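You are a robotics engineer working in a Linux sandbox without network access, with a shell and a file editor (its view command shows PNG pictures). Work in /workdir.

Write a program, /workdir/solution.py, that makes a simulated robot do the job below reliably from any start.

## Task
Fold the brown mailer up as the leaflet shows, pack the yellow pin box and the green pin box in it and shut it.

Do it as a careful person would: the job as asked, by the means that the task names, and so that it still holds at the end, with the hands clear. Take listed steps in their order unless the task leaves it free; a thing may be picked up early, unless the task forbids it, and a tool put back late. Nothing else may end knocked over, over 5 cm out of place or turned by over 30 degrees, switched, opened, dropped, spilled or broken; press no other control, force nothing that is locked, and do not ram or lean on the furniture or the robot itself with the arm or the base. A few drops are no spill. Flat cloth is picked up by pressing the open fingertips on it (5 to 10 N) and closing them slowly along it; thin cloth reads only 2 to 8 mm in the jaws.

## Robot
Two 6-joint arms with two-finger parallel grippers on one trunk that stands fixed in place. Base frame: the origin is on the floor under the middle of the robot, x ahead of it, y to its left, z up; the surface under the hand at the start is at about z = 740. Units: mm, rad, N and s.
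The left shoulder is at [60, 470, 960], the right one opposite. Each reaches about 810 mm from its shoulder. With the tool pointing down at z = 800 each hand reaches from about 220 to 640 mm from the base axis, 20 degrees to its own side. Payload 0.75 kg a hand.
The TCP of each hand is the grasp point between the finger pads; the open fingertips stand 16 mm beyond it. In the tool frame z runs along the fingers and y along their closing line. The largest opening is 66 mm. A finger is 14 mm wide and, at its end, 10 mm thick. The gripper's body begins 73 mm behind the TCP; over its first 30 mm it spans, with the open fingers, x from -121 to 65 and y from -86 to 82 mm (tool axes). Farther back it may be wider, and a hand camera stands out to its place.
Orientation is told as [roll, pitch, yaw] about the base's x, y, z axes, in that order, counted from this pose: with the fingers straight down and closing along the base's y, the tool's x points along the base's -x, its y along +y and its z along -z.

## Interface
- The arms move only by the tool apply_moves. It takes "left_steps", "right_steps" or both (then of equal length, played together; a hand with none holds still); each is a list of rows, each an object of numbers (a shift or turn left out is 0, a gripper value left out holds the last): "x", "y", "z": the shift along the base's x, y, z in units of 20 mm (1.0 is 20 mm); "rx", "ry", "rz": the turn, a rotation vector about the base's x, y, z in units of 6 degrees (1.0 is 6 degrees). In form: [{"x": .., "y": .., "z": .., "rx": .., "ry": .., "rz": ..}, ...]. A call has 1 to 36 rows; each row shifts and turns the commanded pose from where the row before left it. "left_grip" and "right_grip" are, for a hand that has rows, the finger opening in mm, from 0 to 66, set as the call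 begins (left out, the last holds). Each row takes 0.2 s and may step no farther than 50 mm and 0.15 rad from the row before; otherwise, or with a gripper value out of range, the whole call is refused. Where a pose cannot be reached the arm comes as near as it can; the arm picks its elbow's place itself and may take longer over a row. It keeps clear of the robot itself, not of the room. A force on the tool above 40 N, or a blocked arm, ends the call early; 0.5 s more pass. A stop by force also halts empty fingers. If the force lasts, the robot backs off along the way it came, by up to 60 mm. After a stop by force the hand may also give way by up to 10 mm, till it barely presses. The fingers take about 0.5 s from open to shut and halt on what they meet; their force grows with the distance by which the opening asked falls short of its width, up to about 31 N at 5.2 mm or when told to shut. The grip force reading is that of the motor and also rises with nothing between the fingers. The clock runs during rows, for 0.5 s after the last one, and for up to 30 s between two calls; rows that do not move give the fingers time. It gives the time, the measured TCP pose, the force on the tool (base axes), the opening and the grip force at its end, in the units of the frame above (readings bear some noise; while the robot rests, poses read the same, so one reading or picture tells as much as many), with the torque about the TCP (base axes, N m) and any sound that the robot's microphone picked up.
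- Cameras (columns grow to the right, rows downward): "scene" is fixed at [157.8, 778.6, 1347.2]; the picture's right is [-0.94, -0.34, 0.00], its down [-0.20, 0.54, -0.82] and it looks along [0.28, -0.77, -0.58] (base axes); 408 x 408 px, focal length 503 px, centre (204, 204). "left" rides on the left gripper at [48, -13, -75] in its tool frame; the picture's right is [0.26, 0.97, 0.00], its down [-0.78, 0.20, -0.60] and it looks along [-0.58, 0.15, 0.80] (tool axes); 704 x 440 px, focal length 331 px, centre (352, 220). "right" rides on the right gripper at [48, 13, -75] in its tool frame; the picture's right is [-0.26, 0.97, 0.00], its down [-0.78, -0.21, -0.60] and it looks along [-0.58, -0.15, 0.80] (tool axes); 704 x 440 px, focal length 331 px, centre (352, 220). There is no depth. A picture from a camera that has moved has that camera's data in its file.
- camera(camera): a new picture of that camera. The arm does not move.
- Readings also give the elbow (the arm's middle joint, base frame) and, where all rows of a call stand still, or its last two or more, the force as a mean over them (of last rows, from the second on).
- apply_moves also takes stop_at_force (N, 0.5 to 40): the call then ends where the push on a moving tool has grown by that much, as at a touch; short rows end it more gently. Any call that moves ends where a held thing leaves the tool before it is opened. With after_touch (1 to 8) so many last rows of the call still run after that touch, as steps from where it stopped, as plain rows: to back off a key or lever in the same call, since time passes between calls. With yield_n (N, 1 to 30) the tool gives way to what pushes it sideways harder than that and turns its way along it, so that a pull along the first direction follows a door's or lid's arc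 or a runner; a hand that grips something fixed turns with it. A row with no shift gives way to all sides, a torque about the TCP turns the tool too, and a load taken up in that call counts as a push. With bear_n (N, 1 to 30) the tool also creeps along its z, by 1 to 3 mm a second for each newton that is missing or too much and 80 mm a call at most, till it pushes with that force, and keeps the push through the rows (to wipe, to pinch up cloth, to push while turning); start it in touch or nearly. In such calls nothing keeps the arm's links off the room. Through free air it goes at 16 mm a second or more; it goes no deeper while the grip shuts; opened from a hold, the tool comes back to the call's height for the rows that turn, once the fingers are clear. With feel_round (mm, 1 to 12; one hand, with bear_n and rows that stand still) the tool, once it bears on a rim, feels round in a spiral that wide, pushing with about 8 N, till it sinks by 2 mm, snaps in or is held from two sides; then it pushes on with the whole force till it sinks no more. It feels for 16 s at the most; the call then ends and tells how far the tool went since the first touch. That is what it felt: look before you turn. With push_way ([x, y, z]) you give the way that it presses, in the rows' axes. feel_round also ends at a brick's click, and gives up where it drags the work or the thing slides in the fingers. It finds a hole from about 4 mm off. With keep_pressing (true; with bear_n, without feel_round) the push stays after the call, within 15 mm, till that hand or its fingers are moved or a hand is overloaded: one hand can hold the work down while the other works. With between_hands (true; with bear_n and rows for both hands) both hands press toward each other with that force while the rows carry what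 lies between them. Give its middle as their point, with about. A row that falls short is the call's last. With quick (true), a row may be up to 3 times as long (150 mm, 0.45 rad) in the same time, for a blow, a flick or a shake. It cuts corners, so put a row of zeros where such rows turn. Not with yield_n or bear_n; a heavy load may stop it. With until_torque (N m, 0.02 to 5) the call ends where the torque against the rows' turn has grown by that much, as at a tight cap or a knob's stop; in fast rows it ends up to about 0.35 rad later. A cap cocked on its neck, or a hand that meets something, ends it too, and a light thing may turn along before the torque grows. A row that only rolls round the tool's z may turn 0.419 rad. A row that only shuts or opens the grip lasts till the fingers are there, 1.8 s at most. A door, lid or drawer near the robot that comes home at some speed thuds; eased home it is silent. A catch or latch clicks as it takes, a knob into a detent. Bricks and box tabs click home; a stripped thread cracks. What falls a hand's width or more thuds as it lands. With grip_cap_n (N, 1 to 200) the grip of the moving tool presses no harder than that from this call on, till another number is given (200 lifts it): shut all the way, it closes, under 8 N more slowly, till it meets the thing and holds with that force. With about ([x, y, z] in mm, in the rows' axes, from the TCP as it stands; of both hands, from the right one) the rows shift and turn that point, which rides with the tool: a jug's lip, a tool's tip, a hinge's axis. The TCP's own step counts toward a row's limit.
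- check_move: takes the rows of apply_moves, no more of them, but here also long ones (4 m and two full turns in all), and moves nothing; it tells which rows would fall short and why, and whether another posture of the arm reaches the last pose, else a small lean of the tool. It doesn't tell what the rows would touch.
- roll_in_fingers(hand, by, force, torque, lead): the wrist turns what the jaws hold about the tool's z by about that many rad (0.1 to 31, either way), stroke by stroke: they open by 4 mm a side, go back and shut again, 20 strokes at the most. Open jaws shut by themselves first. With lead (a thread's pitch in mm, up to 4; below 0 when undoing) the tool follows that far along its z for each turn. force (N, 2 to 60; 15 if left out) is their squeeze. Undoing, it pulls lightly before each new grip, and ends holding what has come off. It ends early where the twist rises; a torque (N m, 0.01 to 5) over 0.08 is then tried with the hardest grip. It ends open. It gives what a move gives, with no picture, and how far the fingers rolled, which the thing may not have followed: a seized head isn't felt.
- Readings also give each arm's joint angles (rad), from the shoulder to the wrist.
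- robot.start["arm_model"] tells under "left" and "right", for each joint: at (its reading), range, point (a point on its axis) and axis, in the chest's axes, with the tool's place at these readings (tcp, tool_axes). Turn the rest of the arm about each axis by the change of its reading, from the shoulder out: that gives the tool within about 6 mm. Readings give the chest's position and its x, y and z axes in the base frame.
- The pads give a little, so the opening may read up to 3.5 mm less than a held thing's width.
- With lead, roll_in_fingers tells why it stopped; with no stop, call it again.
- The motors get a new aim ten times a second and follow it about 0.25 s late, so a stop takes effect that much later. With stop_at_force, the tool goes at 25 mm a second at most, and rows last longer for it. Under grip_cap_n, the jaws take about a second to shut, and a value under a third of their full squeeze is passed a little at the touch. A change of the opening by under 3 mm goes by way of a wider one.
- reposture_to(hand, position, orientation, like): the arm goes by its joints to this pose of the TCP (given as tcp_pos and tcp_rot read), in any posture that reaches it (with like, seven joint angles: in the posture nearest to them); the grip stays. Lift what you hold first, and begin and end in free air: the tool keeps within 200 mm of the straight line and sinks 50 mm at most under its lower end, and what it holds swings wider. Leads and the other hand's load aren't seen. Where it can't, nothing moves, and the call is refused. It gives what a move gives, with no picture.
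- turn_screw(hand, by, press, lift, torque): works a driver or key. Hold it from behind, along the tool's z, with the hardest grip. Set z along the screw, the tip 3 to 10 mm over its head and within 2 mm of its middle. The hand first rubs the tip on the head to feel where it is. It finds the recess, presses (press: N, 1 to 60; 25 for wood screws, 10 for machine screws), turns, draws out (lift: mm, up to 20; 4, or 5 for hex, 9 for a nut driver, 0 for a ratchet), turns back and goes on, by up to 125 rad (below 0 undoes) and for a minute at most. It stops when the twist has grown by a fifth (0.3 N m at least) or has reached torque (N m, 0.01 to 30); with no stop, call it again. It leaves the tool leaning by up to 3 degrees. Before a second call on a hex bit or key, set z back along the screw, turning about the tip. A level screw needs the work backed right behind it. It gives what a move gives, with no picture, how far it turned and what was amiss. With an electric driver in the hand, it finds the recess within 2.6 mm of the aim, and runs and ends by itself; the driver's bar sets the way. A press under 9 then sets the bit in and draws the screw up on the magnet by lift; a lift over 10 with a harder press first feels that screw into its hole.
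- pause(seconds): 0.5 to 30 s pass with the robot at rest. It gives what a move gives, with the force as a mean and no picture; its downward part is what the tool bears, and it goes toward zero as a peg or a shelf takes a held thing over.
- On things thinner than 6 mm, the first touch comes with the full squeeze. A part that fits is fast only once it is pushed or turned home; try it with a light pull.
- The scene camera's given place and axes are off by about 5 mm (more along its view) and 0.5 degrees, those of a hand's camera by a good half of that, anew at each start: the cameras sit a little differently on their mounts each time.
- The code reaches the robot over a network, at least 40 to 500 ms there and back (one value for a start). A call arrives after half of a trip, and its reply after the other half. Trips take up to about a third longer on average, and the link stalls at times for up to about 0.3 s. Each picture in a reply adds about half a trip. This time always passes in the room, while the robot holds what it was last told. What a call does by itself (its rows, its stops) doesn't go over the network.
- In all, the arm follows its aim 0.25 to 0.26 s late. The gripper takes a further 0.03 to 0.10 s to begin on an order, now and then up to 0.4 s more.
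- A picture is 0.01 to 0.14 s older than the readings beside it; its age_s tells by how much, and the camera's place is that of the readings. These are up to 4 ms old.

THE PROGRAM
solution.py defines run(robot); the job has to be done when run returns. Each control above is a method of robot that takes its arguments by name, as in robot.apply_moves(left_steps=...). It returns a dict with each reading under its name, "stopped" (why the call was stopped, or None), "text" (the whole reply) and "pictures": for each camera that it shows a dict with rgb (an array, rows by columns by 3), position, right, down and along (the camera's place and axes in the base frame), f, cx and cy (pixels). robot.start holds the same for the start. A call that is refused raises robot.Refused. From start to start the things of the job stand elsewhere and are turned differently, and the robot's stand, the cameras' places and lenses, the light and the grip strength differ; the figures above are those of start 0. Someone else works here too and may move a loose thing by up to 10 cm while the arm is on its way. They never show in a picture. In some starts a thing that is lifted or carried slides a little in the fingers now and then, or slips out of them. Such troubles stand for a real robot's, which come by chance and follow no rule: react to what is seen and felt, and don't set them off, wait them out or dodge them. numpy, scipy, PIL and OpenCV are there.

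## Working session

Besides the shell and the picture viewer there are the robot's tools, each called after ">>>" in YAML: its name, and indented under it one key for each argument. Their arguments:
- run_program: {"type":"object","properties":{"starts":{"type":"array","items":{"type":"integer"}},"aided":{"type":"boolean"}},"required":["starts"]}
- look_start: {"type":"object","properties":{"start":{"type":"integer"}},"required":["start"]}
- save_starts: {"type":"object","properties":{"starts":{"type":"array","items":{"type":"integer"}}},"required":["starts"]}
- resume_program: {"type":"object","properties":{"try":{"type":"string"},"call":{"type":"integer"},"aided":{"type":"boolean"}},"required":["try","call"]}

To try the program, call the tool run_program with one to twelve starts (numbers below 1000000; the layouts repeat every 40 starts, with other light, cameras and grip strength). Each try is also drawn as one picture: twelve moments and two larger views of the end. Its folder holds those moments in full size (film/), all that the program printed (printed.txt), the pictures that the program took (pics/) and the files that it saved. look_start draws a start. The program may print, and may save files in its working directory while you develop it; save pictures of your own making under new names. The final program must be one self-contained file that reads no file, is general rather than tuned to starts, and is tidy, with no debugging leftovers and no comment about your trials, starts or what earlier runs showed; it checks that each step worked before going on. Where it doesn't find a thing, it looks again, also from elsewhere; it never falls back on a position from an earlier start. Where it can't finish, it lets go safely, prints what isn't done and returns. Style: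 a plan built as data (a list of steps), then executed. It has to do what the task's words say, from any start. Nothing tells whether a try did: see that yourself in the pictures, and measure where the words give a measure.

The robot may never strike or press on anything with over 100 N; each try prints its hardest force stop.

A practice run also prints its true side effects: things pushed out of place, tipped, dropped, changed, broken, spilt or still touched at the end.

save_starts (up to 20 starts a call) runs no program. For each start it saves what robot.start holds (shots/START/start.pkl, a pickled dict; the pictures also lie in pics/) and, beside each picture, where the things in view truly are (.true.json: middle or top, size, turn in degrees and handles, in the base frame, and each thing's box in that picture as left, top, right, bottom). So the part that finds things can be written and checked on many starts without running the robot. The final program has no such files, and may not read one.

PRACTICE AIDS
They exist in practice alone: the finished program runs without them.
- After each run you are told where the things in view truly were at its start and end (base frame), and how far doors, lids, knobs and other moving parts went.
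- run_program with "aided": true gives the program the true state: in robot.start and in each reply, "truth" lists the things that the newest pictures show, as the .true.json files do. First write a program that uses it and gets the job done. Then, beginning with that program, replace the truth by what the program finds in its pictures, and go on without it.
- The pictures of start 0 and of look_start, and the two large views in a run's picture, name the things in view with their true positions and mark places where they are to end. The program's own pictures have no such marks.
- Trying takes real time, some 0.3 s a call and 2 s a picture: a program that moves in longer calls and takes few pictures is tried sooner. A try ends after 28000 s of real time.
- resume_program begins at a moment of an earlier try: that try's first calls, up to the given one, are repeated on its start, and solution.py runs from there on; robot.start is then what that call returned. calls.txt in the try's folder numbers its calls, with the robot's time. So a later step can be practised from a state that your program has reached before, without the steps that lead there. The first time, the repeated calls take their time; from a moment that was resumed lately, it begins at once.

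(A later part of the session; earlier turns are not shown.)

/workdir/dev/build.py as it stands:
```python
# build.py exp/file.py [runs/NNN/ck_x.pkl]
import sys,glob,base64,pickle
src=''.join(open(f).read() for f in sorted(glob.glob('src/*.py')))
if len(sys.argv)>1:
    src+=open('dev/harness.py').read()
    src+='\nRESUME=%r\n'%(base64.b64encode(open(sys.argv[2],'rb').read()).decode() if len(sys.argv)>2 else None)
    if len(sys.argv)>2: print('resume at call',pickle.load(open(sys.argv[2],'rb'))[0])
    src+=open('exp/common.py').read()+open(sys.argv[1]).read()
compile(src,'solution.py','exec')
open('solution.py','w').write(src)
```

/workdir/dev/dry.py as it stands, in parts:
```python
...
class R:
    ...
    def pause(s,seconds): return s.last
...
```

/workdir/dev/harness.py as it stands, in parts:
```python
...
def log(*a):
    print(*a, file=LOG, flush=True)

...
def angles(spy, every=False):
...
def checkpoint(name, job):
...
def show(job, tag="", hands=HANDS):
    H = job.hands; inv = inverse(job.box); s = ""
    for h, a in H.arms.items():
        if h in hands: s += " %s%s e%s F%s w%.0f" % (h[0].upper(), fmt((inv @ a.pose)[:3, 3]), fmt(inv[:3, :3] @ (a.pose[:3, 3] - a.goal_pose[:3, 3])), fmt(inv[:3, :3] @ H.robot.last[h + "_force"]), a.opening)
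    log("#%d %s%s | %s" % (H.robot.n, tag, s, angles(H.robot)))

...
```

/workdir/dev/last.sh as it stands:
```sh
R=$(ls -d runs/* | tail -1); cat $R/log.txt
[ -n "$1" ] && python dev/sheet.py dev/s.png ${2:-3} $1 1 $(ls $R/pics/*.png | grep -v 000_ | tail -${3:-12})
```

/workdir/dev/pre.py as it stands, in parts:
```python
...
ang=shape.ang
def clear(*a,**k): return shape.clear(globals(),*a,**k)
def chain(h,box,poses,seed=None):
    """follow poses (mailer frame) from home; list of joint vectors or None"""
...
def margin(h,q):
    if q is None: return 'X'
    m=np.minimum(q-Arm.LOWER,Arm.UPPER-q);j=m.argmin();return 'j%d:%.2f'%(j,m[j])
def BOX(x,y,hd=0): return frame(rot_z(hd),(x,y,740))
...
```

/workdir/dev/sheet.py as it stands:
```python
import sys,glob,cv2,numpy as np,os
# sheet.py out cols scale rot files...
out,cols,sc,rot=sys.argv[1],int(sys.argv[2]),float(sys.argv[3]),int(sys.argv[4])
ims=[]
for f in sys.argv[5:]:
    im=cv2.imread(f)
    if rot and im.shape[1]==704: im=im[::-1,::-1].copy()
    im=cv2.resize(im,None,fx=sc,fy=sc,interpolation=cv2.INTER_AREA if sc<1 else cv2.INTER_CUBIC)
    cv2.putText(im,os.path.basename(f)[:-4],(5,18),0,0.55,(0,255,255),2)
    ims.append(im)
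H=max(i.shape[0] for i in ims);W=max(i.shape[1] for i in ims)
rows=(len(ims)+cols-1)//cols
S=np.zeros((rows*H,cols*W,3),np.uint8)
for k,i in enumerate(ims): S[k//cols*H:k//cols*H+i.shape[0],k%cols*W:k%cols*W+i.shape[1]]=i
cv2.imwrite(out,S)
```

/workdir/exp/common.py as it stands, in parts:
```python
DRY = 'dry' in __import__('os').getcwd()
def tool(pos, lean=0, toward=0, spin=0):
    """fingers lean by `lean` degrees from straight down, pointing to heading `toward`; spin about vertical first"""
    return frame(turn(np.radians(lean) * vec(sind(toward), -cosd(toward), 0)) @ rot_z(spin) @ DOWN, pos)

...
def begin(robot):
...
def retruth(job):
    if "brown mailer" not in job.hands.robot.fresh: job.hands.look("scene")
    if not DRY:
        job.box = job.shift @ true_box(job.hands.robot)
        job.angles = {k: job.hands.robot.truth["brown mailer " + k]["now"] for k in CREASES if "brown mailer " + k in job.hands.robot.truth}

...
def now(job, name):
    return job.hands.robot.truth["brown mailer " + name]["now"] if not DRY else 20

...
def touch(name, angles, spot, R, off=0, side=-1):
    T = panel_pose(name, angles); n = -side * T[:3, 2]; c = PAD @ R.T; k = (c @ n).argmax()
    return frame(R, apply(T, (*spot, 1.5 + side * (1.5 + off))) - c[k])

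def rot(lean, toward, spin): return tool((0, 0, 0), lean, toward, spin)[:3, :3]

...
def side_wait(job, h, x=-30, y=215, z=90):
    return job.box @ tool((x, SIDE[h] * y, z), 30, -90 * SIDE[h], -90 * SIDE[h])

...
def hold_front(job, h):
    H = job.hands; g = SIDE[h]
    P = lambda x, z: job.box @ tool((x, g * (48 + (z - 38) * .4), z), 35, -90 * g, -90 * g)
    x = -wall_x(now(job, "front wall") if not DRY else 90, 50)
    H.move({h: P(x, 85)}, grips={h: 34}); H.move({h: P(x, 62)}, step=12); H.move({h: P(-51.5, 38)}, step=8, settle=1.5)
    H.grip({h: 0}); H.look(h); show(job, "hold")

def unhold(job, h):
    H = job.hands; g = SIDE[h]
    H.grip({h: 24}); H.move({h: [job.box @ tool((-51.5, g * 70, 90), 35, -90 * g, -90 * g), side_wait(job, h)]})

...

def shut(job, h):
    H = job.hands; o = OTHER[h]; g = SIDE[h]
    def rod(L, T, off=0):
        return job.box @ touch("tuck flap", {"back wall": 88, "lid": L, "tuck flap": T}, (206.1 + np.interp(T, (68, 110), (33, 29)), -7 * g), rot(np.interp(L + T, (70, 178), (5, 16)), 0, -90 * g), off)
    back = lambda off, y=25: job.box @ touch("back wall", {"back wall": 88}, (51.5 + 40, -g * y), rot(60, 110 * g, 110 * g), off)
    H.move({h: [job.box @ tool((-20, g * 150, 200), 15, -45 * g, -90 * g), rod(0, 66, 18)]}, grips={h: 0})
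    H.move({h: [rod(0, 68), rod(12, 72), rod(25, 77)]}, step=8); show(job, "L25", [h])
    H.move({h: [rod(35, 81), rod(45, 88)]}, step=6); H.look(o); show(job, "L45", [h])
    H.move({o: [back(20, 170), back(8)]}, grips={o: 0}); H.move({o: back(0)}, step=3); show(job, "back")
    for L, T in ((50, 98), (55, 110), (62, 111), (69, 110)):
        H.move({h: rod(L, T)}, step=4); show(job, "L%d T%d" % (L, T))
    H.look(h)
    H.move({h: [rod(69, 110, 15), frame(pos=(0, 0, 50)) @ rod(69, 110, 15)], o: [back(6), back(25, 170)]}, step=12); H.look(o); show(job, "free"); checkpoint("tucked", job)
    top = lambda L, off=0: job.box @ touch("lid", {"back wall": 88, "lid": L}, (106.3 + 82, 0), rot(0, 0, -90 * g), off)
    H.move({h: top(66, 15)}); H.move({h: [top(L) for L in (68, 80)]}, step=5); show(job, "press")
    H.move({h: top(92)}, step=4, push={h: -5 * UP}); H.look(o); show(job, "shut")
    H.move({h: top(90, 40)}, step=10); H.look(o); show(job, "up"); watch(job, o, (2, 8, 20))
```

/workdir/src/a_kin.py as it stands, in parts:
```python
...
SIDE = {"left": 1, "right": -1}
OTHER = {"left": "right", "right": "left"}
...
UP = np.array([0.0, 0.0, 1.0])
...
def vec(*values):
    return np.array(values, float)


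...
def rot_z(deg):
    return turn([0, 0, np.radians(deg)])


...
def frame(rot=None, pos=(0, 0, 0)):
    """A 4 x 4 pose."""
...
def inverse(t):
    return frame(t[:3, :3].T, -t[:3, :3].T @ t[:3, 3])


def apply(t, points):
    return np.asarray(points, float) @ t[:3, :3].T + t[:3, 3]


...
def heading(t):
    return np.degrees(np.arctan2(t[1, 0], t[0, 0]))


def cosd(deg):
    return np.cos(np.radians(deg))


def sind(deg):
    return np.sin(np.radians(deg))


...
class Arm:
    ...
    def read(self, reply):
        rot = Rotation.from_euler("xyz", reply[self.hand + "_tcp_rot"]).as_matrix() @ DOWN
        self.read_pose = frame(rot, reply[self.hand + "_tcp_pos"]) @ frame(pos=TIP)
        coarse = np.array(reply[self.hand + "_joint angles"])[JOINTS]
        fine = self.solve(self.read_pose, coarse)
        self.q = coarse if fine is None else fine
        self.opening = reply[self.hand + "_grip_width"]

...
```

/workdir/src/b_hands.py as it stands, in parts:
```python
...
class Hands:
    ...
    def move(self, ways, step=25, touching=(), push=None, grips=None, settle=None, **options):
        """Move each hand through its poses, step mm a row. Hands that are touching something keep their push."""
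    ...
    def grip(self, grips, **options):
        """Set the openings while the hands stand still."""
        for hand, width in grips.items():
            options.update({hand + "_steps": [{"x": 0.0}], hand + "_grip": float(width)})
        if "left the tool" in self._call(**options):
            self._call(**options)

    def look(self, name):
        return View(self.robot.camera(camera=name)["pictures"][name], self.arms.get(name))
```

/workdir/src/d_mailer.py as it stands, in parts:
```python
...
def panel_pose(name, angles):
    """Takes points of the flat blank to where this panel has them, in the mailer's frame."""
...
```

View /workdir/dev/s.png

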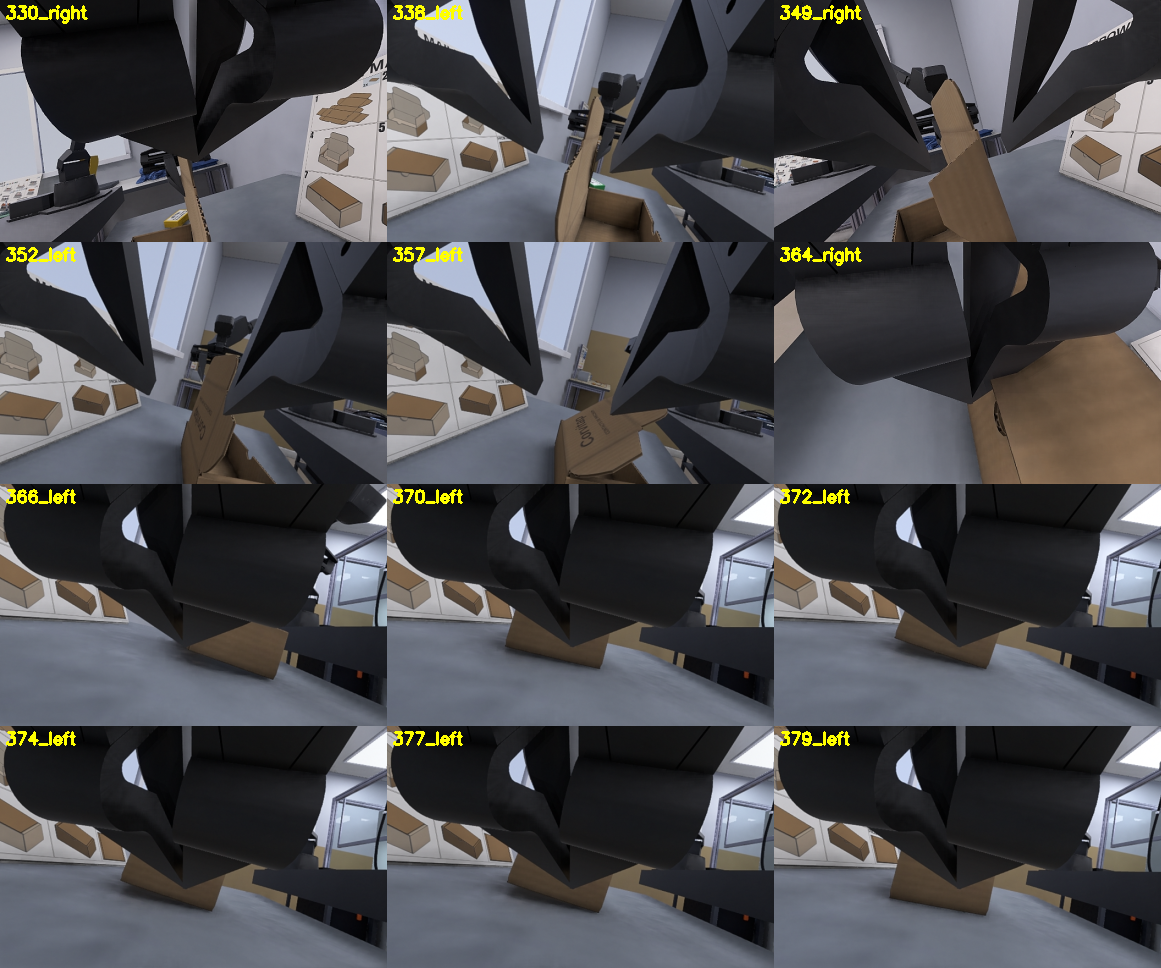

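```bash
cd /workdir && python - <<'E'
exec(open('dev/pre.py').read())
boxes=(BOX(410,0,0),BOX(360,0,0),BOX(330,0,0))
an=ang(B=88,F=90,lo=90,lt=80,li=100,ro=90,rt=80,ri=100,lfe=90,rfe=90,lbe=90,rbe=90)
def tp(h,T,lean,spin,L=0,r=27,y=52):
    g=SIDE[h]
    on = panel_pose("tuck flap", {"back wall": 88, "lid": L,"tuck flap":T}) @ inverse(panel_pose("tuck flap", {"back wall": 90}))
    return on @ tool((51.5, g * y, 156.1+r), lean, -90 * g, spin * g)
h='right'
for spin in (-90,90):
  for lean in (90,75):
    P=[tp(h,T,lean,spin) for T in (0,30,60,90,125)]
    print(spin,lean,[clear(h,p,3,{**an,'tuck flap':T},4,skip=('T',)) for p,T in zip(P,(0,30,60,90,125))])
    for b in boxes:
        Q=chain(h,b,[tool((-30,-215,120),30,90,-spin),tp(h,0,lean,spin,y=160)]+P)
        print('   ',[margin(h,q) for q in Q[1:]],[round(float(q[4]),2) for q in Q[1:] if q is not None])
E
```

```text
-90 90 [{}, {}, {}, {'rw': -1}, {'L': 1, 'rw': -1}]
    ['j1:0.51', 'j1:0.43', 'j5:0.04', 'j5:-0.53', 'j5:-1.09', 'j5:-1.72'] [1.43, 1.26, 1.26, 1.27, 1.28, 1.29]
    ['j5:0.43', 'j5:0.48', 'j5:-0.09', 'j5:-0.65', 'j5:-1.21', 'j5:-1.84'] [1.44, 1.27, 1.27, 1.29, 1.3, 1.31]
    ['j5:0.36', 'j5:0.41', 'j5:-0.15', 'j5:-0.72', 'j5:-1.28', 'j5:-1.91'] [1.44, 1.27, 1.28, 1.3, 1.31, 1.33]
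-90 75 [{}, {}, {}, {}, {'rw': -1}]
    ['j1:0.64', 'j1:0.54', 'j5:0.12', 'j5:-0.63', 'j5:-1.30', 'j5:-1.94'] [1.22, 1.05, 0.96, 1.01, 1.17, 1.38]
    ['j5:0.63', 'j1:0.65', 'j5:-0.01', 'j5:-0.75', 'j5:-1.41', 'j5:-2.04'] [1.2, 1.02, 0.95, 1.03, 1.22, 1.44]
    ['j5:0.57', 'j5:0.64', 'j5:-0.08', 'j5:-0.82', 'j5:-1.46', 'j5:-2.10'] [1.19, 1.0, 0.95, 1.05, 1.26, 1.49]
90 90 [{}, {}, {}, {'rw': -1}, {'L': 0, 'rw': -1}]
    ['j1:0.51', 'j1:0.43', 'j1:0.45', 'j1:0.45', 'j1:0.42', 'j1:0.37'] [1.43, 1.26, 1.26, 1.27, 1.28, 1.29]
    ['j1:0.60', 'j1:0.53', 'j1:0.54', 'j1:0.53', 'j1:0.50', 'j1:0.45'] [1.44, 1.27, 1.27, 1.29, 1.3, 1.31]
    ['j1:0.65', 'j1:0.58', 'j1:0.59', 'j1:0.57', 'j1:0.54', 'j1:0.49'] [1.44, 1.28, 1.28, 1.3, 1.32, 1.33]
90 75 [{}, {}, {}, {}, {'rw': -1}]
    ['j1:0.64', 'j1:0.54', 'j1:0.61', 'j1:0.60', 'j1:0.51', 'j1:0.35'] [1.22, 1.05, 0.96, 1.01, 1.17, 1.38]
    ['j1:0.75', 'j1:0.65', 'j1:0.71', 'j1:0.68', 'j3:0.56', 'j1:0.40'] [1.2, 1.02, 0.95, 1.03, 1.23, 1.44]
    ['j1:0.81', 'j1:0.71', 'j1:0.76', 'j3:0.64', 'j3:0.49', 'j1:0.43'] [1.19, 1.01, 0.95, 1.05, 1.26, 1.49]
```

```bash
cd /workdir && cat >> exp/common.py <<'E'

def pin(job, h):
    hold_front(job, h); H = job.hands
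    H.move({h: H.arms[h].goal_pose}, push={h: -13 * UP}, touching=[h]); retruth(job); show(job, "pinned")
    job.angles = {k: v for k, v in job.angles.items() if "wing" not in k and k not in ("lid", "tuck flap")}

def prebend(job, h, top=122):
    H = job.hands; g = SIDE[h]
    def P(T, y=52, r=28):
        on = panel_pose("tuck flap", {"back wall": 88, "tuck flap": T}) @ inverse(panel_pose("tuck flap", {"back wall": 90}))
        return job.box @ on @ tool((51.5, g * y, 156.1 + r), 86, -90 * g, 90 * g)
    H.move({h: [job.box @ tool((10, g * 200, 170), 40, -90 * g, 0), P(0, 150)]}, grips={h: 36}); H.move({h: P(0)}, step=15, settle=1.5); H.look(h)
    H.grip({h: 0}); show(job, "T0", [h])
    for part in ((20, 40), (60, 80), (100, top)):
        H.move({h: [P(T) for T in part]}, step=10, touching=[h]); show(job, "T%d" % part[-1], [h])
    H.move({h: [P(T) for T in (105, 85, 65)]}, step=10, touching=[h]); H.grip({h: 30})
    H.move({h: [P(65, 150), P(0, 170, -20)]}, step=20); H.look(h); show(job, "bent", [h])

def wing(job, h, hold=22, spin=90):
    H = job.hands; w = 44; g = SIDE[h]
    P = lambda xa, y, dz=0: job.box @ tool((53 + xa + w / 2, g * y, 96 + dz), 55, -90 * g, spin * g)
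    H.move({h: [P(-22, 170, 40), P(25, 160, 15)]}, grips={h: w})
    H.move({h: [P(25, 110)]}, step=15)
    H.move({h: [P(-3, 108), P(-20, 100)]}, step=8); show(job, "wing", [h])
    H.move({h: [P(-27, 85, 6), P(-22, 62, 12)]}, step=8); show(job, "wing", [h])
    H.grip({h: 0}); show(job, "pinch", [h]); H.robot.pause(seconds=hold)
    H.grip({h: 44}); H.move({h: [P(-22, 95, 25), P(-22, 170, 50)]}, step=15); H.look(h); show(job, "off", [h])
E
cat > exp/e16.py <<'E'
def main(robot):
    job, H = begin(robot)
    retruth(job); show(job)
    H.move({"left": side_wait(job, "left", y=150, z=120)}); pin(job, "left")
    prebend(job, "right"); wing(job, "right"); unhold(job, "left")
    H.move({"right": [job.box @ tool((-10, -200, 140), 30, 90, 0), side_wait(job, "right", y=150, z=120)]}); pin(job, "right")
    wing(job, "left", spin=-90); unhold(job, "right"); H.look("left"); retruth(job); checkpoint("wings", job)
    job.angles = {k: v for k, v in job.angles.items() if "wing" not in k and k not in ("lid", "tuck flap")}
    if DRY or now(job, "tuck flap") > 50: shut(job, "right")
E
python dev/build.py exp/e16.py runs/055_start38/ck_near.pkl && python dev/dry.py 38
```

```text
resume at call 266
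dry ok, time 108
```

>>> resume_program:
  try: "055_start38"
  call: 266
  aided: true

```text
start 38: the program ran to its end; ended at 692 s after 76 calls; force stops 0; side effects: none; picture: runs/056_start38/film.png
truly, at the start (base frame, mm): brown mailer middle [343.0, 13.0, 741.0], turned -92.0 degrees; yellow pin box middle [388.0, 283.0, 748.0], turned -130.0 degrees; brown mailer inside top [347.0, 12.0, 743.0], turned -92.0 degrees; green pin box middle [416.0, -288.0, 748.0], turned 139.0 degrees; brown mailer left outer wall middle [347.0, 133.0, 741.0], turned to -0.0 degrees (shut 90.0, open 0.0); brown mailer left wall top middle [348.0, 164.0, 741.0], turned to -0.0 degrees (shut 90.0, open 0.0); brown mailer left front ear middle [269.0, 127.0, 741.0], turned to -0.0 degrees (shut 90.0, open 0.0); brown mailer left inner wall middle [349.0, 194.0, 741.0], turned to -0.0 degrees (shut 90.0, open 0.0); brown mailer left back ear middle [424.0, 123.0, 741.0], turned to 0.0 degrees (shut 90.0, open 0.0); brown mailer front wall middle [265.0, 15.0, 741.0], turned to 0.0 degrees (shut 90.0, open 0.0); brown mailer back wall middle [423.0, 10.0, 741.0], turned to -0.0 degrees (shut 90.0, open 0.0); brown mailer left lid wing middle [503.0, 110.0, 741.0], turned to 0.0 degrees (shut 90.0, open 0.0); brown mailer right wall top middle [339.0, -139.0, 741.0], turned to -0.0 degrees (shut 90.0, open 0.0); brown mailer right outer wall middle [340.0, -108.0, 741.0], turned to -0.0 degrees (shut 90.0, open 0.0); brown mailer right inner wall middle [338.0, -169.0, 741.0], turned to -0.0 degrees (shut 90.0, open 0.0); brown mailer right back ear middle [418.0, -102.0, 741.0], turned to 0.0 degrees (shut 90.0, open 0.0)
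truly, at the end (base frame, mm): brown mailer middle [435.0, -3.0, 741.0], turned -81.0 degrees; yellow pin box middle [388.0, 283.0, 748.0], turned -130.0 degrees; green pin box middle [416.0, -288.0, 748.0], turned 139.0 degrees; brown mailer tuck flap middle [395.0, -8.0, 866.0], turned to 59.5 degrees (shut 90.0, open 0.0); brown mailer left outer wall middle [421.0, 90.0, 769.0], turned to 89.6 degrees (shut 90.0, open 0.0); brown mailer left wall top middle [421.0, 87.0, 797.0], turned to 79.9 degrees (shut 90.0, open 0.0); brown mailer front wall middle [384.0, -10.0, 769.0], turned to 89.9 degrees (shut 90.0, open 0.0); brown mailer lid middle [451.0, 0.0, 834.0], turned to 40.3 degrees (shut 90.0, open 0.0); brown mailer left lid wing middle [425.0, 74.0, 821.0], turned to 103.2 degrees (shut 90.0, open 0.0); brown mailer right inner wall middle [448.0, -88.0, 771.0], turned to 99.9 degrees (shut 90.0, open 0.0); brown mailer right outer wall middle [449.0, -95.0, 769.0], turned to 89.6 degrees (shut 90.0, open 0.0); brown mailer back wall middle [485.0, 5.0, 769.0], turned to 91.4 degrees (shut 90.0, open 0.0); leaflet middle [720.0, -97.0, 874.0], turned -90.0 degrees
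truly, parts that move: brown mailer left outer wall turns from 90 (shut) to 0 (open) degrees: -0 at the start, -0 to 89.6 on the way, 89.6 at the end; brown mailer left wall top turns from 90 (shut) to 0 (open) degrees: -0 at the start, -0 to 79.9 on the way, 79.9 at the end; brown mailer left front ear turns from 90 (shut) to 0 (open) degrees: -0 at the start, -0 to 89.4 on the way, 89.4 at the end; brown mailer left inner wall turns from 90 (shut) to 0 (open) degrees: -0 at the start, -0 to 99.7 on the way, 99.2 at the end; brown mailer left back ear turns from 90 (shut) to 0 (open) degrees: 0 at the start, 0 to 89.7 on the way, 89.6 at the end; brown mailer front wall turns from 90 (shut) to 0 (open) degrees: 0 at the start, 0 to 91.4 on the way, 89.9 at the end; brown mailer back wall turns from 90 (shut) to 0 (open) degrees: -0 at the start, -0 to 91.4 on the way, 91.4 at the end; brown mailer left lid wing turns from 90 (shut) to 0 (open) degrees: 0 at the start, -0.4 to 172 on the way, 103.2 at the end
```

```bash
cd /workdir && sh dev/last.sh 0.55 3 12 | sed -E 's/\??(lfe|rfe|lbe|rbe|lo|lt|li|ro|rt|ri)=[0-9]+ //g'
```

```text
#266  L(-37,214,79) e(-7,-4,-11) F(13,-6,-6) w26 R(-32,-213,88) e(-1,-1,-2) F(10,8,-8) w24 | ?F=90 ?B=87 rw=4 M=(355,-2,741)/-89/0
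#273 hold L(-50,47,40) e(1,-1,2) F(-3,5,5) w3 R(-33,-214,88) e(-2,-2,-2) F(8,5,-8) w24 | F=90 B=87 rw=4 M=(357,-3,742)/-89/0
#274 pinned L(-52,48,39) e(1,-1,1) F(-1,1,10) w3 R(-33,-213,88) e(-2,-2,-2) F(6,5,-8) w24 | F=90 B=87 rw=4 M=(357,-3,742)/-89/0
#280 T0 R(59,-53,184) e(1,-1,0) F(1,2,5) w2 | F=90 B=87 rw=4 M=(358,-3,742)/-89/0
#281 T40 R(39,-51,180) e(-1,1,1) F(11,4,-10) w2 | F=90 B=87 L=3 T=35 rw=4 M=(359,-2,742)/-88/0
#282 T80 R(27,-51,162) e(-2,1,0) F(3,2,7) w2 | F=90 B=87 L=3 T=75 rw=4 M=(359,-2,742)/-89/0
#283 T122 R(29,-51,141) e(-3,1,-1) F(-11,-4,8) w2 | F=90 B=87 L=3 T=116 rw=-11 M=(359,-2,742)/-88/0
#287 bent R(55,-171,137) e(-1,-1,1) F(-12,-2,8) w30 | F=90 B=87 L=2 T=59 rw=-4 M=(358,-2,742)/-89/0
#290 wing R(61,-104,95) e(6,-4,-1) F(17,3,-9) w43 | F=91 B=91 L=4 T=59 rw=43 M=(358,-3,743)/-89/2
#291 wing R(52,-63,108) e(-1,-1,0) F(-12,-11,5) w44 | F=90 B=90 L=-3 T=59 rw=131 M=(359,-2,742)/-88/0
#292 pinch R(53,-64,108) e(0,-2,-0) F(-13,-12,5) w5 | F=90 B=89 L=2 T=59 rw=172 M=(359,-1,742)/-89/0
#296 off R(52,-169,145) e(-1,1,-1) F(13,8,-8) w44 | F=90 B=89 L=-1 ?T=59 rw=104 M=(360,-1,742)/-89/0
#304 hold L(-32,216,92) e(-2,1,2) F(5,-4,-6) w24 R(-52,-47,38) e(0,1,0) F(-6,-8,6) w3 | F=90 B=89 L=-1 ?T=59 rw=103 M=(358,0,742)/-90/0
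#305 pinned L(-34,213,92) e(-2,1,2) F(5,-4,-6) w24 R(-52,-50,38) e(0,1,-0) F(-6,-9,12) w3 | F=90 B=89 L=-1 ?T=59 rw=103 M=(358,0,741)/-90/0
#308 wing L(63,106,95) e(8,6,-1) F(15,0,-6) w43 | F=91 B=91 L=6 ?T=59 lw=28 rw=104 M=(358,0,743)/-89/1
#309 wing L(52,62,106) e(-1,0,-2) F(-13,9,3) w44 | F=90 B=89 L=-3 ?T=59 lw=132 rw=104 M=(360,-1,742)/-90/0
#310 pinch L(53,62,107) e(0,0,-1) F(-13,11,6) w5 | F=90 B=87 L=3 ?T=59 lw=172 rw=104 M=(360,0,742)/-90/0
#314 off L(52,169,148) e(-1,-1,2) F(12,-5,-7) w44 | F=90 B=87 T=59 lw=104 rw=103 M=(361,-1,742)/-90/0
== checkpoint wings call 317 time 625.8
#319 L25 R(-23,0,150) e(4,0,7) F(12,24,4) w0 | F=90 B=91 L=15 T=83 lw=103 rw=103 M=(340,-5,741)/-89/0
#321 L45 R(-50,1,116) e(-1,1,8) F(2,5,9) w0 | F=90 B=91 L=46 T=80 lw=103 rw=103 M=(358,-6,741)/-92/0
#323 back L(65,24,36) e(0,-1,0) F(19,-9,-12) w0 R(-51,0,113) e(-2,0,4) F(-2,-2,5) w0 | F=90 B=91 L=47 T=79 lw=103 rw=103 M=(358,-6,741)/-92/0
#324 L50 T98 L(66,24,38) e(2,-1,3) F(10,-5,-8) w0 R(-52,2,98) e(-4,2,2) F(1,5,9) w0 | F=90 B=91 L=55 T=81 lw=103 rw=103 M=(363,-4,741)/-91/0
#325 L55 T110 L(68,25,40) e(4,-1,4) F(10,-3,-8) w0 R(-51,1,86) e(-5,1,-1) F(-1,6,7) w0 | F=90 B=91 L=62 T=86 lw=103 rw=103 M=(368,-3,741)/-88/0
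#326 L62 T111 L(69,25,40) e(4,0,4) F(9,-3,-7) w0 R(-53,1,76) e(-5,1,1) F(-2,6,8) w0 | F=90 B=91 L=68 T=86 lw=103 rw=103 M=(369,-3,741)/-88/0
#327 L69 T110 L(69,25,40) e(5,0,5) F(9,-3,-7) w0 R(-54,1,64) e(-4,1,-0) F(-2,4,8) w0 | F=90 B=91 L=74 T=85 lw=103 rw=103 M=(370,-3,742)/-88/0
#330 free L(90,169,37) e(0,-1,2) F(15,-4,-11) w0 R(-63,2,115) e(3,2,0) F(0,-2,-10) w0 | F=90 B=91 L=43 T=61 ?lw=103 rw=103 M=(373,-3,741)/-88/0
== checkpoint tucked call 330 time 650.5
#332 press L(89,170,37) e(-1,0,3) F(12,-3,-10) w0 R(-16,-6,74) e(1,1,-1) F(3,4,7) w0 | F=90 B=91 L=61 T=66 ?lw=103 rw=103 M=(432,-4,742)/-81/0
#334 shut L(89,170,37) e(-1,0,3) F(11,-3,-9) w0 R(-19,-7,56) e(0,0,-2) F(3,5,6) w0 | F=90 B=91 L=55 T=65 ?lw=103 rw=103 M=(435,-3,741)/-81/0
#336 up L(89,170,38) e(-1,0,3) F(10,-3,-8) w0 R(-15,-7,102) e(3,0,1) F(-1,0,-10) w0 | F=90 B=91 L=40 T=60 ?lw=103 rw=103 M=(435,-3,741)/-81/0
#338 t662 | F=90 B=91 L=40 T=60 ?lw=103 rw=103 M=(435,-3,741)/-81/0
#340 t671 | F=90 B=91 L=40 T=60 ?lw=103 rw=103 M=(435,-3,741)/-81/0
#342 t692 | F=90 B=91 L=40 T=60 ?lw=103 rw=103 M=(435,-3,741)/-81/0
```

```bash
cd /workdir && cat >> exp/common.py <<'E'

def pack(job, h, name):
    H = job.hands; g = SIDE[h]; t = H.robot.truth[name]; angles, job.angles = job.angles, job.angles
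    c = apply(job.shift, (t["centre"][0], t["centre"][1], 740))
    spin = -g * ((-g * t["yaw"] - 10) % 180 + 10)
    P = lambda c, s, z: frame(rot_z(s), c) @ tool((0, 0, z), 16, 180, 0)
    H.move({h: [frame(pos=(0, 0, 60)) @ H.arms[h].pose, P(c, spin / 2 - 45 * g, 130), P(c, spin, 70)]}, grips={h: 66}); H.look(h)
    H.move({h: P(c, spin, 25)}, step=15, settle=1.5); H.move({h: P(c, spin, 5)}, step=8); H.grip({h: 0}); show(job, "got", [h])
    goal = apply(job.box, (4, g * 32, 3)); end = heading(job.box) - 180 * g
    H.move({h: [P(c, spin, 40), P(c, spin, 110)]}, step=15); log(H.robot.truth[name], H.robot.pause(seconds=1)[h + "_force"])
    H.move({h: [P((c + goal) / 2, (spin + end) / 2, 110), P(goal + (-10, 0, 0), end, 85)]}); H.look(h); show(job, "over", [h])
    H.move({h: P(goal, end, 25)}, step=12, settle=1.5); H.move({h: P(goal, end, 5.5)}, step=5); H.grip({h: 56}); show(job, "down", [h])
    H.move({h: [P(goal + (-10, 0, 0), end, 85)]}, step=15); H.look(h); H.move({h: [job.box @ tool((-30, g * 150, 130), 15, -90 * g, -135 * g), side_wait(job, h, z=120)]}); show(job, "packed", [h]); log(H.robot.truth[name])
E
python - <<'E'
s=open('/workdir/exp/common.py').read()
a=s.index("def shut(job");b=s.index("    top = lambda L, off=0")
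s=s[:a]+'''def shut(job, h):
    H = job.hands; o = OTHER[h]; g = SIDE[h]
    def rod(L, T, off=0):
        return job.box @ touch("tuck flap", {"back wall": 90, "lid": L, "tuck flap": T}, (206.1 + 29, -7 * g), rot(np.interp(L + T, (70, 185), (3, 17)), 0, -90 * g), off)
    back = lambda off, y=15: job.box @ touch("back wall", {"back wall": 90}, (51.5 + 44, -g * y), rot(60, 108 * g, 108 * g), off)
    X = job.box[:3, 0]
    H.move({h: [job.box @ tool((-20, g * 150, 200), 15, -45 * g, -90 * g), rod(0, 58, 18)]}, grips={h: 0})
    H.move({h: [rod(0, 60), rod(12, 68), rod(25, 75), rod(38, 80)]}, step=8); H.look(o); show(job, "L38", [h])
    H.move({o: [back(20, 170), back(12)]}, grips={o: 0}); H.move({o: back(-3)}, step=3); show(job, "back")
    def sync(): job.box = frame(pos=X * (X @ (H.arms[o].pose - back(0))[:3, 3])) @ job.box
    sync()
    for L, T in ((42, 100), (45, 120), (45, 120), (52, 120), (60, 120), (69, 114)):
        F = job.box[:3, :3] @ vec(-cosd(L + T), 0, -sind(L + T)) * (T - 55) / 14
        H.move({h: rod(L, T), o: back(0)}, step=4, push={h: F, o: -X * (X @ F)}); show(job, "L%d T%d" % (L, T)); sync()
    H.look(h)
    H.move({h: [rod(69, 110, 15), frame(pos=(0, 0, 50)) @ rod(69, 110, 15)], o: [back(6), back(25, 170)]}, step=12); H.look(o); show(job, "free"); checkpoint("tucked", job)
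    if not DRY and now(job, "tuck flap") < 85: return
'''+s[b:]
open('/workdir/exp/common.py','w').write(s)
E
cat > exp/e17.py <<'E'
def main(robot):
    job, H = begin(robot)
    retruth(job); show(job)
    pack(job, "left", "yellow pin box"); retruth(job); pack(job, "right", "green pin box"); retruth(job); checkpoint("packed", job)
    H.move({"left": side_wait(job, "left", y=150, z=120)}); pin(job, "left")
    prebend(job, "right"); wing(job, "right", 10); unhold(job, "left")
    H.move({"right": [job.box @ tool((-10, -200, 140), 30, 90, 0), side_wait(job, "right", y=150, z=120)]}); pin(job, "right")
    wing(job, "left", 5, spin=-90); unhold(job, "right"); H.look("left"); retruth(job); checkpoint("wings", job)
    job.angles = {k: v for k, v in job.angles.items() if "wing" not in k and k not in ("lid", "tuck flap")}
    if DRY or now(job, "tuck flap") > 50: shut(job, "right")
E
python dev/build.py exp/e17.py runs/055_start38/ck_near.pkl && python dev/dry.py 38
```

```text
resume at call 266
dry ok, time 156
```

>>> resume_program:
  try: "055_start38"
  call: 266
  aided: true

```text
start 38: the program ran to its end; ended at 562 s after 35 calls; force stops 1, the hardest at 40 N; side effects: pm green is still touched; picture: runs/057_start38/film.png
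truly, at the start (base frame, mm): brown mailer middle [343.0, 13.0, 741.0], turned -92.0 degrees; yellow pin box middle [388.0, 283.0, 748.0], turned -130.0 degrees; brown mailer inside top [347.0, 12.0, 743.0], turned -92.0 degrees; green pin box middle [416.0, -288.0, 748.0], turned 139.0 degrees; brown mailer left outer wall middle [347.0, 133.0, 741.0], turned to -0.0 degrees (shut 90.0, open 0.0); brown mailer left wall top middle [348.0, 164.0, 741.0], turned to -0.0 degrees (shut 90.0, open 0.0); brown mailer left front ear middle [269.0, 127.0, 741.0], turned to -0.0 degrees (shut 90.0, open 0.0); brown mailer left inner wall middle [349.0, 194.0, 741.0], turned to -0.0 degrees (shut 90.0, open 0.0); brown mailer left back ear middle [424.0, 123.0, 741.0], turned to 0.0 degrees (shut 90.0, open 0.0); brown mailer front wall middle [265.0, 15.0, 741.0], turned to 0.0 degrees (shut 90.0, open 0.0); brown mailer back wall middle [423.0, 10.0, 741.0], turned to -0.0 degrees (shut 90.0, open 0.0); brown mailer left lid wing middle [503.0, 110.0, 741.0], turned to 0.0 degrees (shut 90.0, open 0.0); brown mailer right wall top middle [339.0, -139.0, 741.0], turned to -0.0 degrees (shut 90.0, open 0.0); brown mailer right outer wall middle [340.0, -108.0, 741.0], turned to -0.0 degrees (shut 90.0, open 0.0); brown mailer right inner wall middle [338.0, -169.0, 741.0], turned to -0.0 degrees (shut 90.0, open 0.0); brown mailer right back ear middle [418.0, -102.0, 741.0], turned to 0.0 degrees (shut 90.0, open 0.0)
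truly, at the end (base frame, mm): brown mailer middle [359.0, 52.0, 741.0], turned -83.0 degrees; yellow pin box middle [358.0, 91.0, 751.0], turned -171.0 degrees; brown mailer inside top [363.0, 53.0, 743.0], turned -83.0 degrees; green pin box middle [371.0, -34.0, 806.0], turned 179.0 degrees; brown mailer right wall top middle [370.0, -36.0, 796.0], turned to 90.2 degrees (shut 90.0, open 0.0); brown mailer right inner wall middle [369.0, -33.0, 770.0], turned to 89.0 degrees (shut 90.0, open 0.0); brown mailer right outer wall middle [370.0, -40.0, 769.0], turned to 90.5 degrees (shut 90.0, open 0.0); brown mailer right back ear middle [400.0, -33.0, 769.0], turned to 91.1 degrees (shut 90.0, open 0.0); brown mailer right lid wing middle [425.0, -42.0, 847.0], turned to 3.7 degrees (shut 90.0, open 0.0); brown mailer front wall middle [308.0, 46.0, 769.0], turned to 89.8 degrees (shut 90.0, open 0.0); brown mailer back wall middle [412.0, 59.0, 769.0], turned to 87.3 degrees (shut 90.0, open 0.0); brown mailer lid middle [414.0, 59.0, 846.0], turned to 1.0 degrees (shut 90.0, open 0.0); brown mailer left wall top middle [348.0, 142.0, 796.0], turned to 94.2 degrees (shut 90.0, open 0.0); brown mailer left outer wall middle [348.0, 145.0, 769.0], turned to 89.5 degrees (shut 90.0, open 0.0); brown mailer left front ear middle [319.0, 138.0, 768.0], turned to 89.4 degrees (shut 90.0, open 0.0); brown mailer left inner wall middle [349.0, 138.0, 769.0], turned to 85.1 degrees (shut 90.0, open 0.0)
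truly, parts that move: brown mailer left outer wall turns from 90 (shut) to 0 (open) degrees: -0 at the start, -0 to 90.5 on the way, 89.5 at the end; brown mailer left wall top turns from 90 (shut) to 0 (open) degrees: -0 at the start, -0 to 95 on the way, 94.2 at the end; brown mailer left front ear turns from 90 (shut) to 0 (open) degrees: -0 at the start, -0 to 90 on the way, 89.4 at the end; brown mailer left inner wall turns from 90 (shut) to 0 (open) degrees: -0 at the start, -0 to 99.7 on the way, 85.1 at the end; brown mailer left back ear turns from 90 (shut) to 0 (open) degrees: 0 at the start, 0 to 90 on the way, 89.5 at the end; brown mailer front wall turns from 90 (shut) to 0 (open) degrees: 0 at the start, 0 to 89.8 on the way, 89.8 at the end; brown mailer back wall turns from 90 (shut) to 0 (open) degrees: -0 at the start, -0 to 87.4 on the way, 87.3 at the end; brown mailer left lid wing turns from 90 (shut) to 0 (open) degrees: 0 at the start, -0.4 to 0.1 on the way, 0.1 at the end
TROUBLE a move was stopped: stopped in row 11 (right hand): the force on the tool passed its limit at 40 N (the readings are from after the stop); the commanded pose is now the measured one pack(job, "left", "yellow pin box"); retruth(job); pack(job, "right", "green pin
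```

```bash
cd /workdir && sh dev/last.sh 0.55 3 30 | sed -E 's/\??(lfe|rfe|lbe|rbe|lo|lt|li|ro|rt|ri)=[0-9]+ //g'
```

```text
#266  L(-37,214,79) e(-7,-4,-11) F(13,-6,-6) w26 R(-32,-213,88) e(-1,-1,-2) F(10,8,-8) w24 | F=90 ?B=87 rw=4 M=(355,-2,741)/-89/0
#271 got L(36,284,3) e(-2,0,-2) F(0,1,6) w47 | F=90 B=87 rw=4 M=(355,-2,741)/-89/0
{'name': 'yellow pin box', 'centre': [392.0, 282.0, 856.0], 'size': [75.0, 48.0, 16.0], 'yaw': -129.0, 'tilt': 0, 'foot_top_z': [848.0, 864.0]} [-1.3, 1.3, -9.1]
#275 over L(-6,34,88) e(0,2,-0) F(-9,17,-0) w47 | F=90 B=87 rw=4 M=(355,-14,741)/-91/0
#281 down L(5,25,27) e(1,-7,19) F(-2,0,23) w57 | F=90 B=87 ?rw=4 M=(356,-14,742)/-92/0
#284 packed L(-29,214,121) e(1,-1,1) F(12,-7,-4) w56 | F=90 ?B=87 rw=4 M=(356,-13,741)/-92/0
{'name': 'yellow pin box', 'centre': [360.0, 27.0, 751.0], 'size': [75.0, 48.0, 16.0], 'yaw': -180.0, 'tilt': 0, 'foot_top_z': [743.0, 759.0]}
#292 got R(68,-272,3) e(-1,1,-2) F(0,-1,5) w48 | F=90 ?B=87 rw=4 M=(356,-13,741)/-92/0
{'name': 'green pin box', 'centre': [418.0, -289.0, 855.0], 'size': [75.0, 48.0, 16.0], 'yaw': 139.0, 'tilt': 0, 'foot_top_z': [847.0, 863.0]} [-0.7, -1.0, -10.6]
#296 over R(-6,-34,88) e(0,-2,-0) F(-7,-19,0) w48 | F=90 B=87 rw=4 M=(350,41,741)/-84/0
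#301 STOP stopped in row 11 (right hand): the force on the tool passed its limit
TROUBLE a move was stopped: stopped in row 11 (right hand): the force on the tool passed its limit at 40 N (the readings are from after the stop); the commanded pose is now the measured one
```

```bash
cd /workdir && python - <<'E'
s=open('/workdir/exp/common.py').read()
s=s.replace("""[P((c + goal) / 2, (spin + end) / 2, 110), P(goal + (-10, 0, 0), end, 85)]}); H.look(h); show(job, "over", [h])""","""[P(apply(job.box, (-10, g * 230, 0)), (spin + end) / 2, 110), P(apply(job.box, (-20, g * 170, 0)), end, 100), P(goal + (-15, 0, 0), end, 85)]}); H.look(h); show(job, "over", [h])""")
open('/workdir/exp/common.py','w').write(s)
E
python dev/build.py exp/e17.py runs/055_start38/ck_near.pkl && python dev/dry.py 38
```

```text
resume at call 266
dry ok, time 157
```

>>> resume_program:
  try: "055_start38"
  call: 266
  aided: true

```text
start 38: the program ran to its end; ended at 727 s after 112 calls; force stops 0; side effects: none; picture: runs/058_start38/film.png
truly, at the start (base frame, mm): brown mailer middle [343.0, 13.0, 741.0], turned -92.0 degrees; yellow pin box middle [388.0, 283.0, 748.0], turned -130.0 degrees; brown mailer inside top [347.0, 12.0, 743.0], turned -92.0 degrees; green pin box middle [416.0, -288.0, 748.0], turned 139.0 degrees; brown mailer left outer wall middle [347.0, 133.0, 741.0], turned to -0.0 degrees (shut 90.0, open 0.0); brown mailer left wall top middle [348.0, 164.0, 741.0], turned to -0.0 degrees (shut 90.0, open 0.0); brown mailer left front ear middle [269.0, 127.0, 741.0], turned to -0.0 degrees (shut 90.0, open 0.0); brown mailer left inner wall middle [349.0, 194.0, 741.0], turned to -0.0 degrees (shut 90.0, open 0.0); brown mailer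 left back ear middle [424.0, 123.0, 741.0], turned to 0.0 degrees (shut 90.0, open 0.0); brown mailer front wall middle [265.0, 15.0, 741.0], turned to 0.0 degrees (shut 90.0, open 0.0); brown mailer back wall middle [423.0, 10.0, 741.0], turned to -0.0 degrees (shut 90.0, open 0.0); brown mailer left lid wing middle [503.0, 110.0, 741.0], turned to 0.0 degrees (shut 90.0, open 0.0); brown mailer right wall top middle [339.0, -139.0, 741.0], turned to -0.0 degrees (shut 90.0, open 0.0); brown mailer right outer wall middle [340.0, -108.0, 741.0], turned to -0.0 degrees (shut 90.0, open 0.0); brown mailer right inner wall middle [338.0, -169.0, 741.0], turned to -0.0 degrees (shut 90.0, open 0.0); brown mailer right back ear middle [418.0, -102.0, 741.0], turned to 0.0 degrees (shut 90.0, open 0.0)
truly, at the end (base frame, mm): brown mailer middle [359.0, -2.0, 741.0], turned -85.0 degrees; brown mailer lid middle [359.0, -2.0, 795.0], turned to 90.8 degrees (shut 90.0, open 0.0); brown mailer tuck flap middle [310.0, -6.0, 769.0], turned to 88.7 degrees (shut 90.0, open 0.0); brown mailer front wall middle [307.0, -6.0, 769.0], turned to 88.9 degrees (shut 90.0, open 0.0); brown mailer right wall top middle [367.0, -91.0, 797.0], turned to 79.3 degrees (shut 90.0, open 0.0); brown mailer left wall top middle [351.0, 88.0, 797.0], turned to 80.1 degrees (shut 90.0, open 0.0); brown mailer back wall middle [409.0, 3.0, 769.0], turned to 91.4 degrees (shut 90.0, open 0.0); brown mailer right inner wall middle [366.0, -88.0, 771.0], turned to 99.9 degrees (shut 90.0, open 0.0); brown mailer left outer wall middle [350.0, 91.0, 769.0], turned to 89.6 degrees (shut 90.0, open 0.0); leaflet middle [720.0, -97.0, 874.0], turned -90.0 degrees
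truly, parts that move: brown mailer left outer wall turns from 90 (shut) to 0 (open) degrees: -0 at the start, -0 to 89.6 on the way, 89.6 at the end; brown mailer left wall top turns from 90 (shut) to 0 (open) degrees: -0 at the start, -0 to 80.1 on the way, 80.1 at the end; brown mailer left front ear turns from 90 (shut) to 0 (open) degrees: -0 at the start, -0 to 89.4 on the way, 89.4 at the end; brown mailer left inner wall turns from 90 (shut) to 0 (open) degrees: -0 at the start, -0 to 99.7 on the way, 99.1 at the end; brown mailer left back ear turns from 90 (shut) to 0 (open) degrees: 0 at the start, 0 to 89.7 on the way, 89.6 at the end; brown mailer front wall turns from 90 (shut) to 0 (open) degrees: 0 at the start, 0 to 90.9 on the way, 88.9 at the end; brown mailer back wall turns from 90 (shut) to 0 (open) degrees: -0 at the start, -0 to 91.4 on the way, 91.4 at the end; brown mailer left lid wing turns from 90 (shut) to 0 (open) degrees: 0 at the start, -0.4 to 172 on the way, 101.6 at the end
```

```bash
cd /workdir && sh dev/last.sh 0.55 3 30 | sed -E 's/\??(lfe|rfe|lbe|rbe|lo|lt|li|ro|rt|ri)=[0-9]+ //g'
```

```text
#266  L(-37,214,79) e(-7,-4,-11) F(13,-6,-6) w26 R(-32,-213,88) e(-1,-1,-2) F(10,8,-8) w24 | F=90 ?B=87 rw=4 M=(355,-2,741)/-89/0
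#274 got L(40,283,6) e(1,-2,1) F(-6,4,5) w47 | F=90 B=87 rw=4 M=(355,-2,741)/-89/0
{'name': 'yellow pin box', 'centre': [389.0, 281.0, 851.0], 'size': [75.0, 48.0, 16.0], 'yaw': -129.0, 'tilt': 1, 'foot_top_z': [842.0, 859.0]} [-1.0, -0.1, -8.8]
#278 over L(-13,32,84) e(-2,0,-4) F(-9,17,-0) w47 | F=90 B=87 ?rw=4 M=(355,-2,741)/-89/0
#281 down L(3,33,7) e(-1,1,-1) F(-2,1,3) w57 | F=90 B=87 ?rw=4 M=(355,1,741)/-89/0
#284 packed L(-30,214,120) e(0,-1,0) F(12,-6,-3) w57 | F=90 ?B=87 rw=4 M=(355,1,741)/-89/0
{'name': 'yellow pin box', 'centre': [358.0, 34.0, 751.0], 'size': [75.0, 48.0, 16.0], 'yaw': -179.0, 'tilt': 0, 'foot_top_z': [743.0, 759.0]}
#290 got R(57,-289,2) e(-1,0,-3) F(-5,-4,5) w47 | F=90 ?B=87 rw=4 M=(355,1,741)/-89/0
{'name': 'green pin box', 'centre': [419.0, -287.0, 853.0], 'size': [75.0, 48.0, 16.0], 'yaw': 139.0, 'tilt': 0, 'foot_top_z': [844.0, 861.0]} [0.5, 0.9, -10.4]
#294 over R(-13,-33,88) e(-2,-1,-0) F(-8,-17,-0) w47 | F=90 B=87 rw=4 M=(355,1,741)/-89/0
#300 down R(5,-32,9) e(1,0,0) F(-6,-16,4) w56 | F=90 B=87 rw=4 M=(354,-3,741)/-89/0
#303 packed R(-29,-214,121) e(1,1,1) F(12,7,-4) w56 | ?F=90 ?B=87 rw=4 M=(354,-3,741)/-89/0
{'name': 'green pin box', 'centre': [362.0, -35.0, 751.0], 'size': [75.0, 48.0, 16.0], 'yaw': -179.0, 'tilt': 0, 'foot_top_z': [743.0, 759.0]}
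== checkpoint packed call 303 time 556.7
#309 hold L(-51,47,37) e(1,-1,-1) F(-6,8,4) w3 R(-29,-211,121) e(0,0,1) F(9,6,-5) w56 | F=90 B=87 rw=4 M=(356,-3,742)/-90/0
#310 pinned L(-53,47,37) e(1,-1,-1) F(-2,2,10) w3 R(-30,-211,121) e(0,0,1) F(9,5,-5) w56 | F=90 B=87 rw=4 M=(356,-3,741)/-90/0
#314 T0 R(60,-52,184) e(2,0,-0) F(-11,-9,5) w2 | F=90 B=87 rw=4 M=(356,-4,742)/-90/0
#315 T40 R(39,-51,179) e(-1,1,1) F(11,6,-9) w3 | F=90 B=87 L=3 T=35 rw=4 M=(357,-3,742)/-89/0
#316 T80 R(28,-51,162) e(-1,1,-0) F(3,1,6) w2 | F=90 B=87 L=2 T=76 rw=4 M=(357,-3,741)/-89/0
#317 T122 R(31,-50,141) e(-2,2,-1) F(-12,-4,9) w2 | F=90 B=87 L=3 T=117 rw=-14 M=(358,-3,742)/-89/0
#321 bent R(58,-170,135) e(2,0,-1) F(-12,-1,7) w30 | F=90 B=87 L=1 T=60 rw=-4 M=(357,-3,741)/-89/0
#324 wing R(61,-104,96) e(6,-4,-0) F(16,4,-10) w44 | F=91 B=91 L=5 T=60 rw=47 M=(357,-3,743)/-89/1
#325 wing R(51,-62,107) e(-2,0,-1) F(-13,-11,5) w44 | F=90 B=90 L=-3 T=60 rw=135 M=(358,-3,741)/-89/0
#326 pinch R(53,-61,108) e(0,1,-0) F(-6,-9,6) w6 | F=90 B=88 L=3 T=60 rw=172 M=(357,-3,741)/-89/0
#330 off R(56,-169,147) e(3,1,1) F(13,8,-7) w45 | F=90 B=88 T=60 rw=103 M=(358,-2,741)/-89/0
#339 hold L(-32,216,91) e(-2,1,1) F(5,-2,-5) w24 R(-52,-48,37) e(0,0,-1) F(-10,-10,4) w3 | F=90 B=88 T=60 rw=103 M=(357,-1,742)/-89/0
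#340 pinned L(-32,214,91) e(-2,1,1) F(4,-3,-5) w24 R(-53,-50,37) e(0,0,-1) F(-5,-2,8) w3 | F=90 B=88 T=60 rw=103 M=(357,-1,741)/-89/0
#343 wing L(61,106,94) e(6,6,-2) F(16,-1,-8) w44 | F=90 B=91 L=7 T=60 lw=35 rw=103 M=(357,-1,742)/-89/0
#344 wing L(52,63,105) e(-1,1,-3) F(-13,10,4) w44 | F=91 B=88 L=-3 T=60 lw=126 rw=103 M=(359,-2,742)/-91/0
#345 pinch L(54,63,105) e(1,1,-3) F(-10,9,4) w5 | F=91 B=87 L=3 T=59 lw=172 rw=103 M=(358,-2,742)/-90/0
#349 off L(52,171,146) e(-1,1,0) F(14,-5,-7) w44 | F=91 B=87 T=59 lw=102 rw=103 M=(359,-2,741)/-90/0
== checkpoint wings call 352 time 657.8
#355 L38 R(-44,15,124) e(2,1,2) F(3,4,8) w0 | F=91 B=91 L=35 T=84 lw=102 rw=103 M=(356,7,741)/-91/0
#357 back L(62,15,41) e(1,0,2) F(18,-10,-11) w0 R(-45,15,122) e(0,1,0) F(0,-1,7) w0 | F=91 B=91 L=37 T=84 lw=102 rw=103 M=(356,8,741)/-91/0
#358 L42 T100 L(62,14,39) e(-1,-1,-0) F(-15,9,6) w0 R(-44,3,110) e(-1,3,4) F(7,23,1) w0 | F=91 B=91 L=41 T=94 lw=102 rw=103 M=(358,-1,741)/-87/0
#359 L45 T120 L(63,14,39) e(0,-1,-0) F(13,-8,-10) w0 R(-39,4,101) e(-2,4,4) F(-2,8,9) w0 | F=91 B=91 L=44 T=114 lw=102 rw=103 M=(358,-1,741)/-86/0
#360 L45 T120 L(63,15,39) e(-1,-1,-0) F(21,-11,-10) w0 R(-39,3,99) e(-1,3,2) F(-4,4,9) w0 | F=91 B=91 L=45 T=116 lw=102 rw=103 M=(358,-1,741)/-85/0
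#361 L52 T120 L(63,15,40) e(0,0,0) F(13,-6,-10) w0 R(-42,2,91) e(0,2,4) F(-1,6,10) w0 | F=91 B=91 L=50 T=116 lw=102 rw=103 M=(358,-1,741)/-85/0
#362 L60 T120 L(63,16,40) e(0,0,0) F(14,-6,-4) w0 R(-46,3,79) e(-1,3,4) F(-3,5,9) w0 | F=91 B=91 L=58 T=116 lw=102 rw=103 M=(359,-1,741)/-85/0
#363 L69 T114 L(64,16,40) e(0,0,0) F(-14,9,6) w0 R(-51,2,63) e(0,2,2) F(-2,6,8) w0 | F=91 B=91 L=68 T=112 lw=102 rw=103 M=(359,-1,741)/-85/0
#366 free L(89,170,43) e(0,-1,3) F(16,-5,-10) w0 R(-69,3,113) e(-1,3,3) F(0,-2,-9) w0 | F=91 B=91 L=69 T=105 lw=102 rw=103 M=(359,-1,741)/-85/0
== checkpoint tucked call 366 time 685.2
#368 press L(88,170,44) e(0,0,4) F(12,-4,-8) w0 R(-15,-7,77) e(2,0,3) F(2,2,7) w0 | F=91 B=91 L=74 T=102 lw=102 rw=103 M=(359,-1,741)/-85/0
#370 shut L(88,171,44) e(0,0,4) F(11,-3,-8) w0 R(-19,-8,55) e(0,-1,-2) F(-5,-10,6) w0 | F=89 B=91 L=91 T=89 lw=102 rw=103 M=(359,-2,741)/-85/0
#372 up L(88,171,44) e(-1,0,5) F(9,-3,-8) w0 R(-17,-6,102) e(1,1,2) F(-1,-1,-9) w0 | F=89 B=91 L=91 T=89 lw=102 rw=103 M=(359,-2,741)/-85/0
#374 t696 | F=89 B=91 L=91 T=89 lw=102 rw=103 M=(359,-2,741)/-85/0
#376 t705 | F=89 B=91 L=91 T=89 lw=102 rw=103 M=(359,-2,741)/-85/0
#378 t726 | F=89 B=91 L=91 T=89 lw=102 rw=103 M=(359,-2,741)/-85/0
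```

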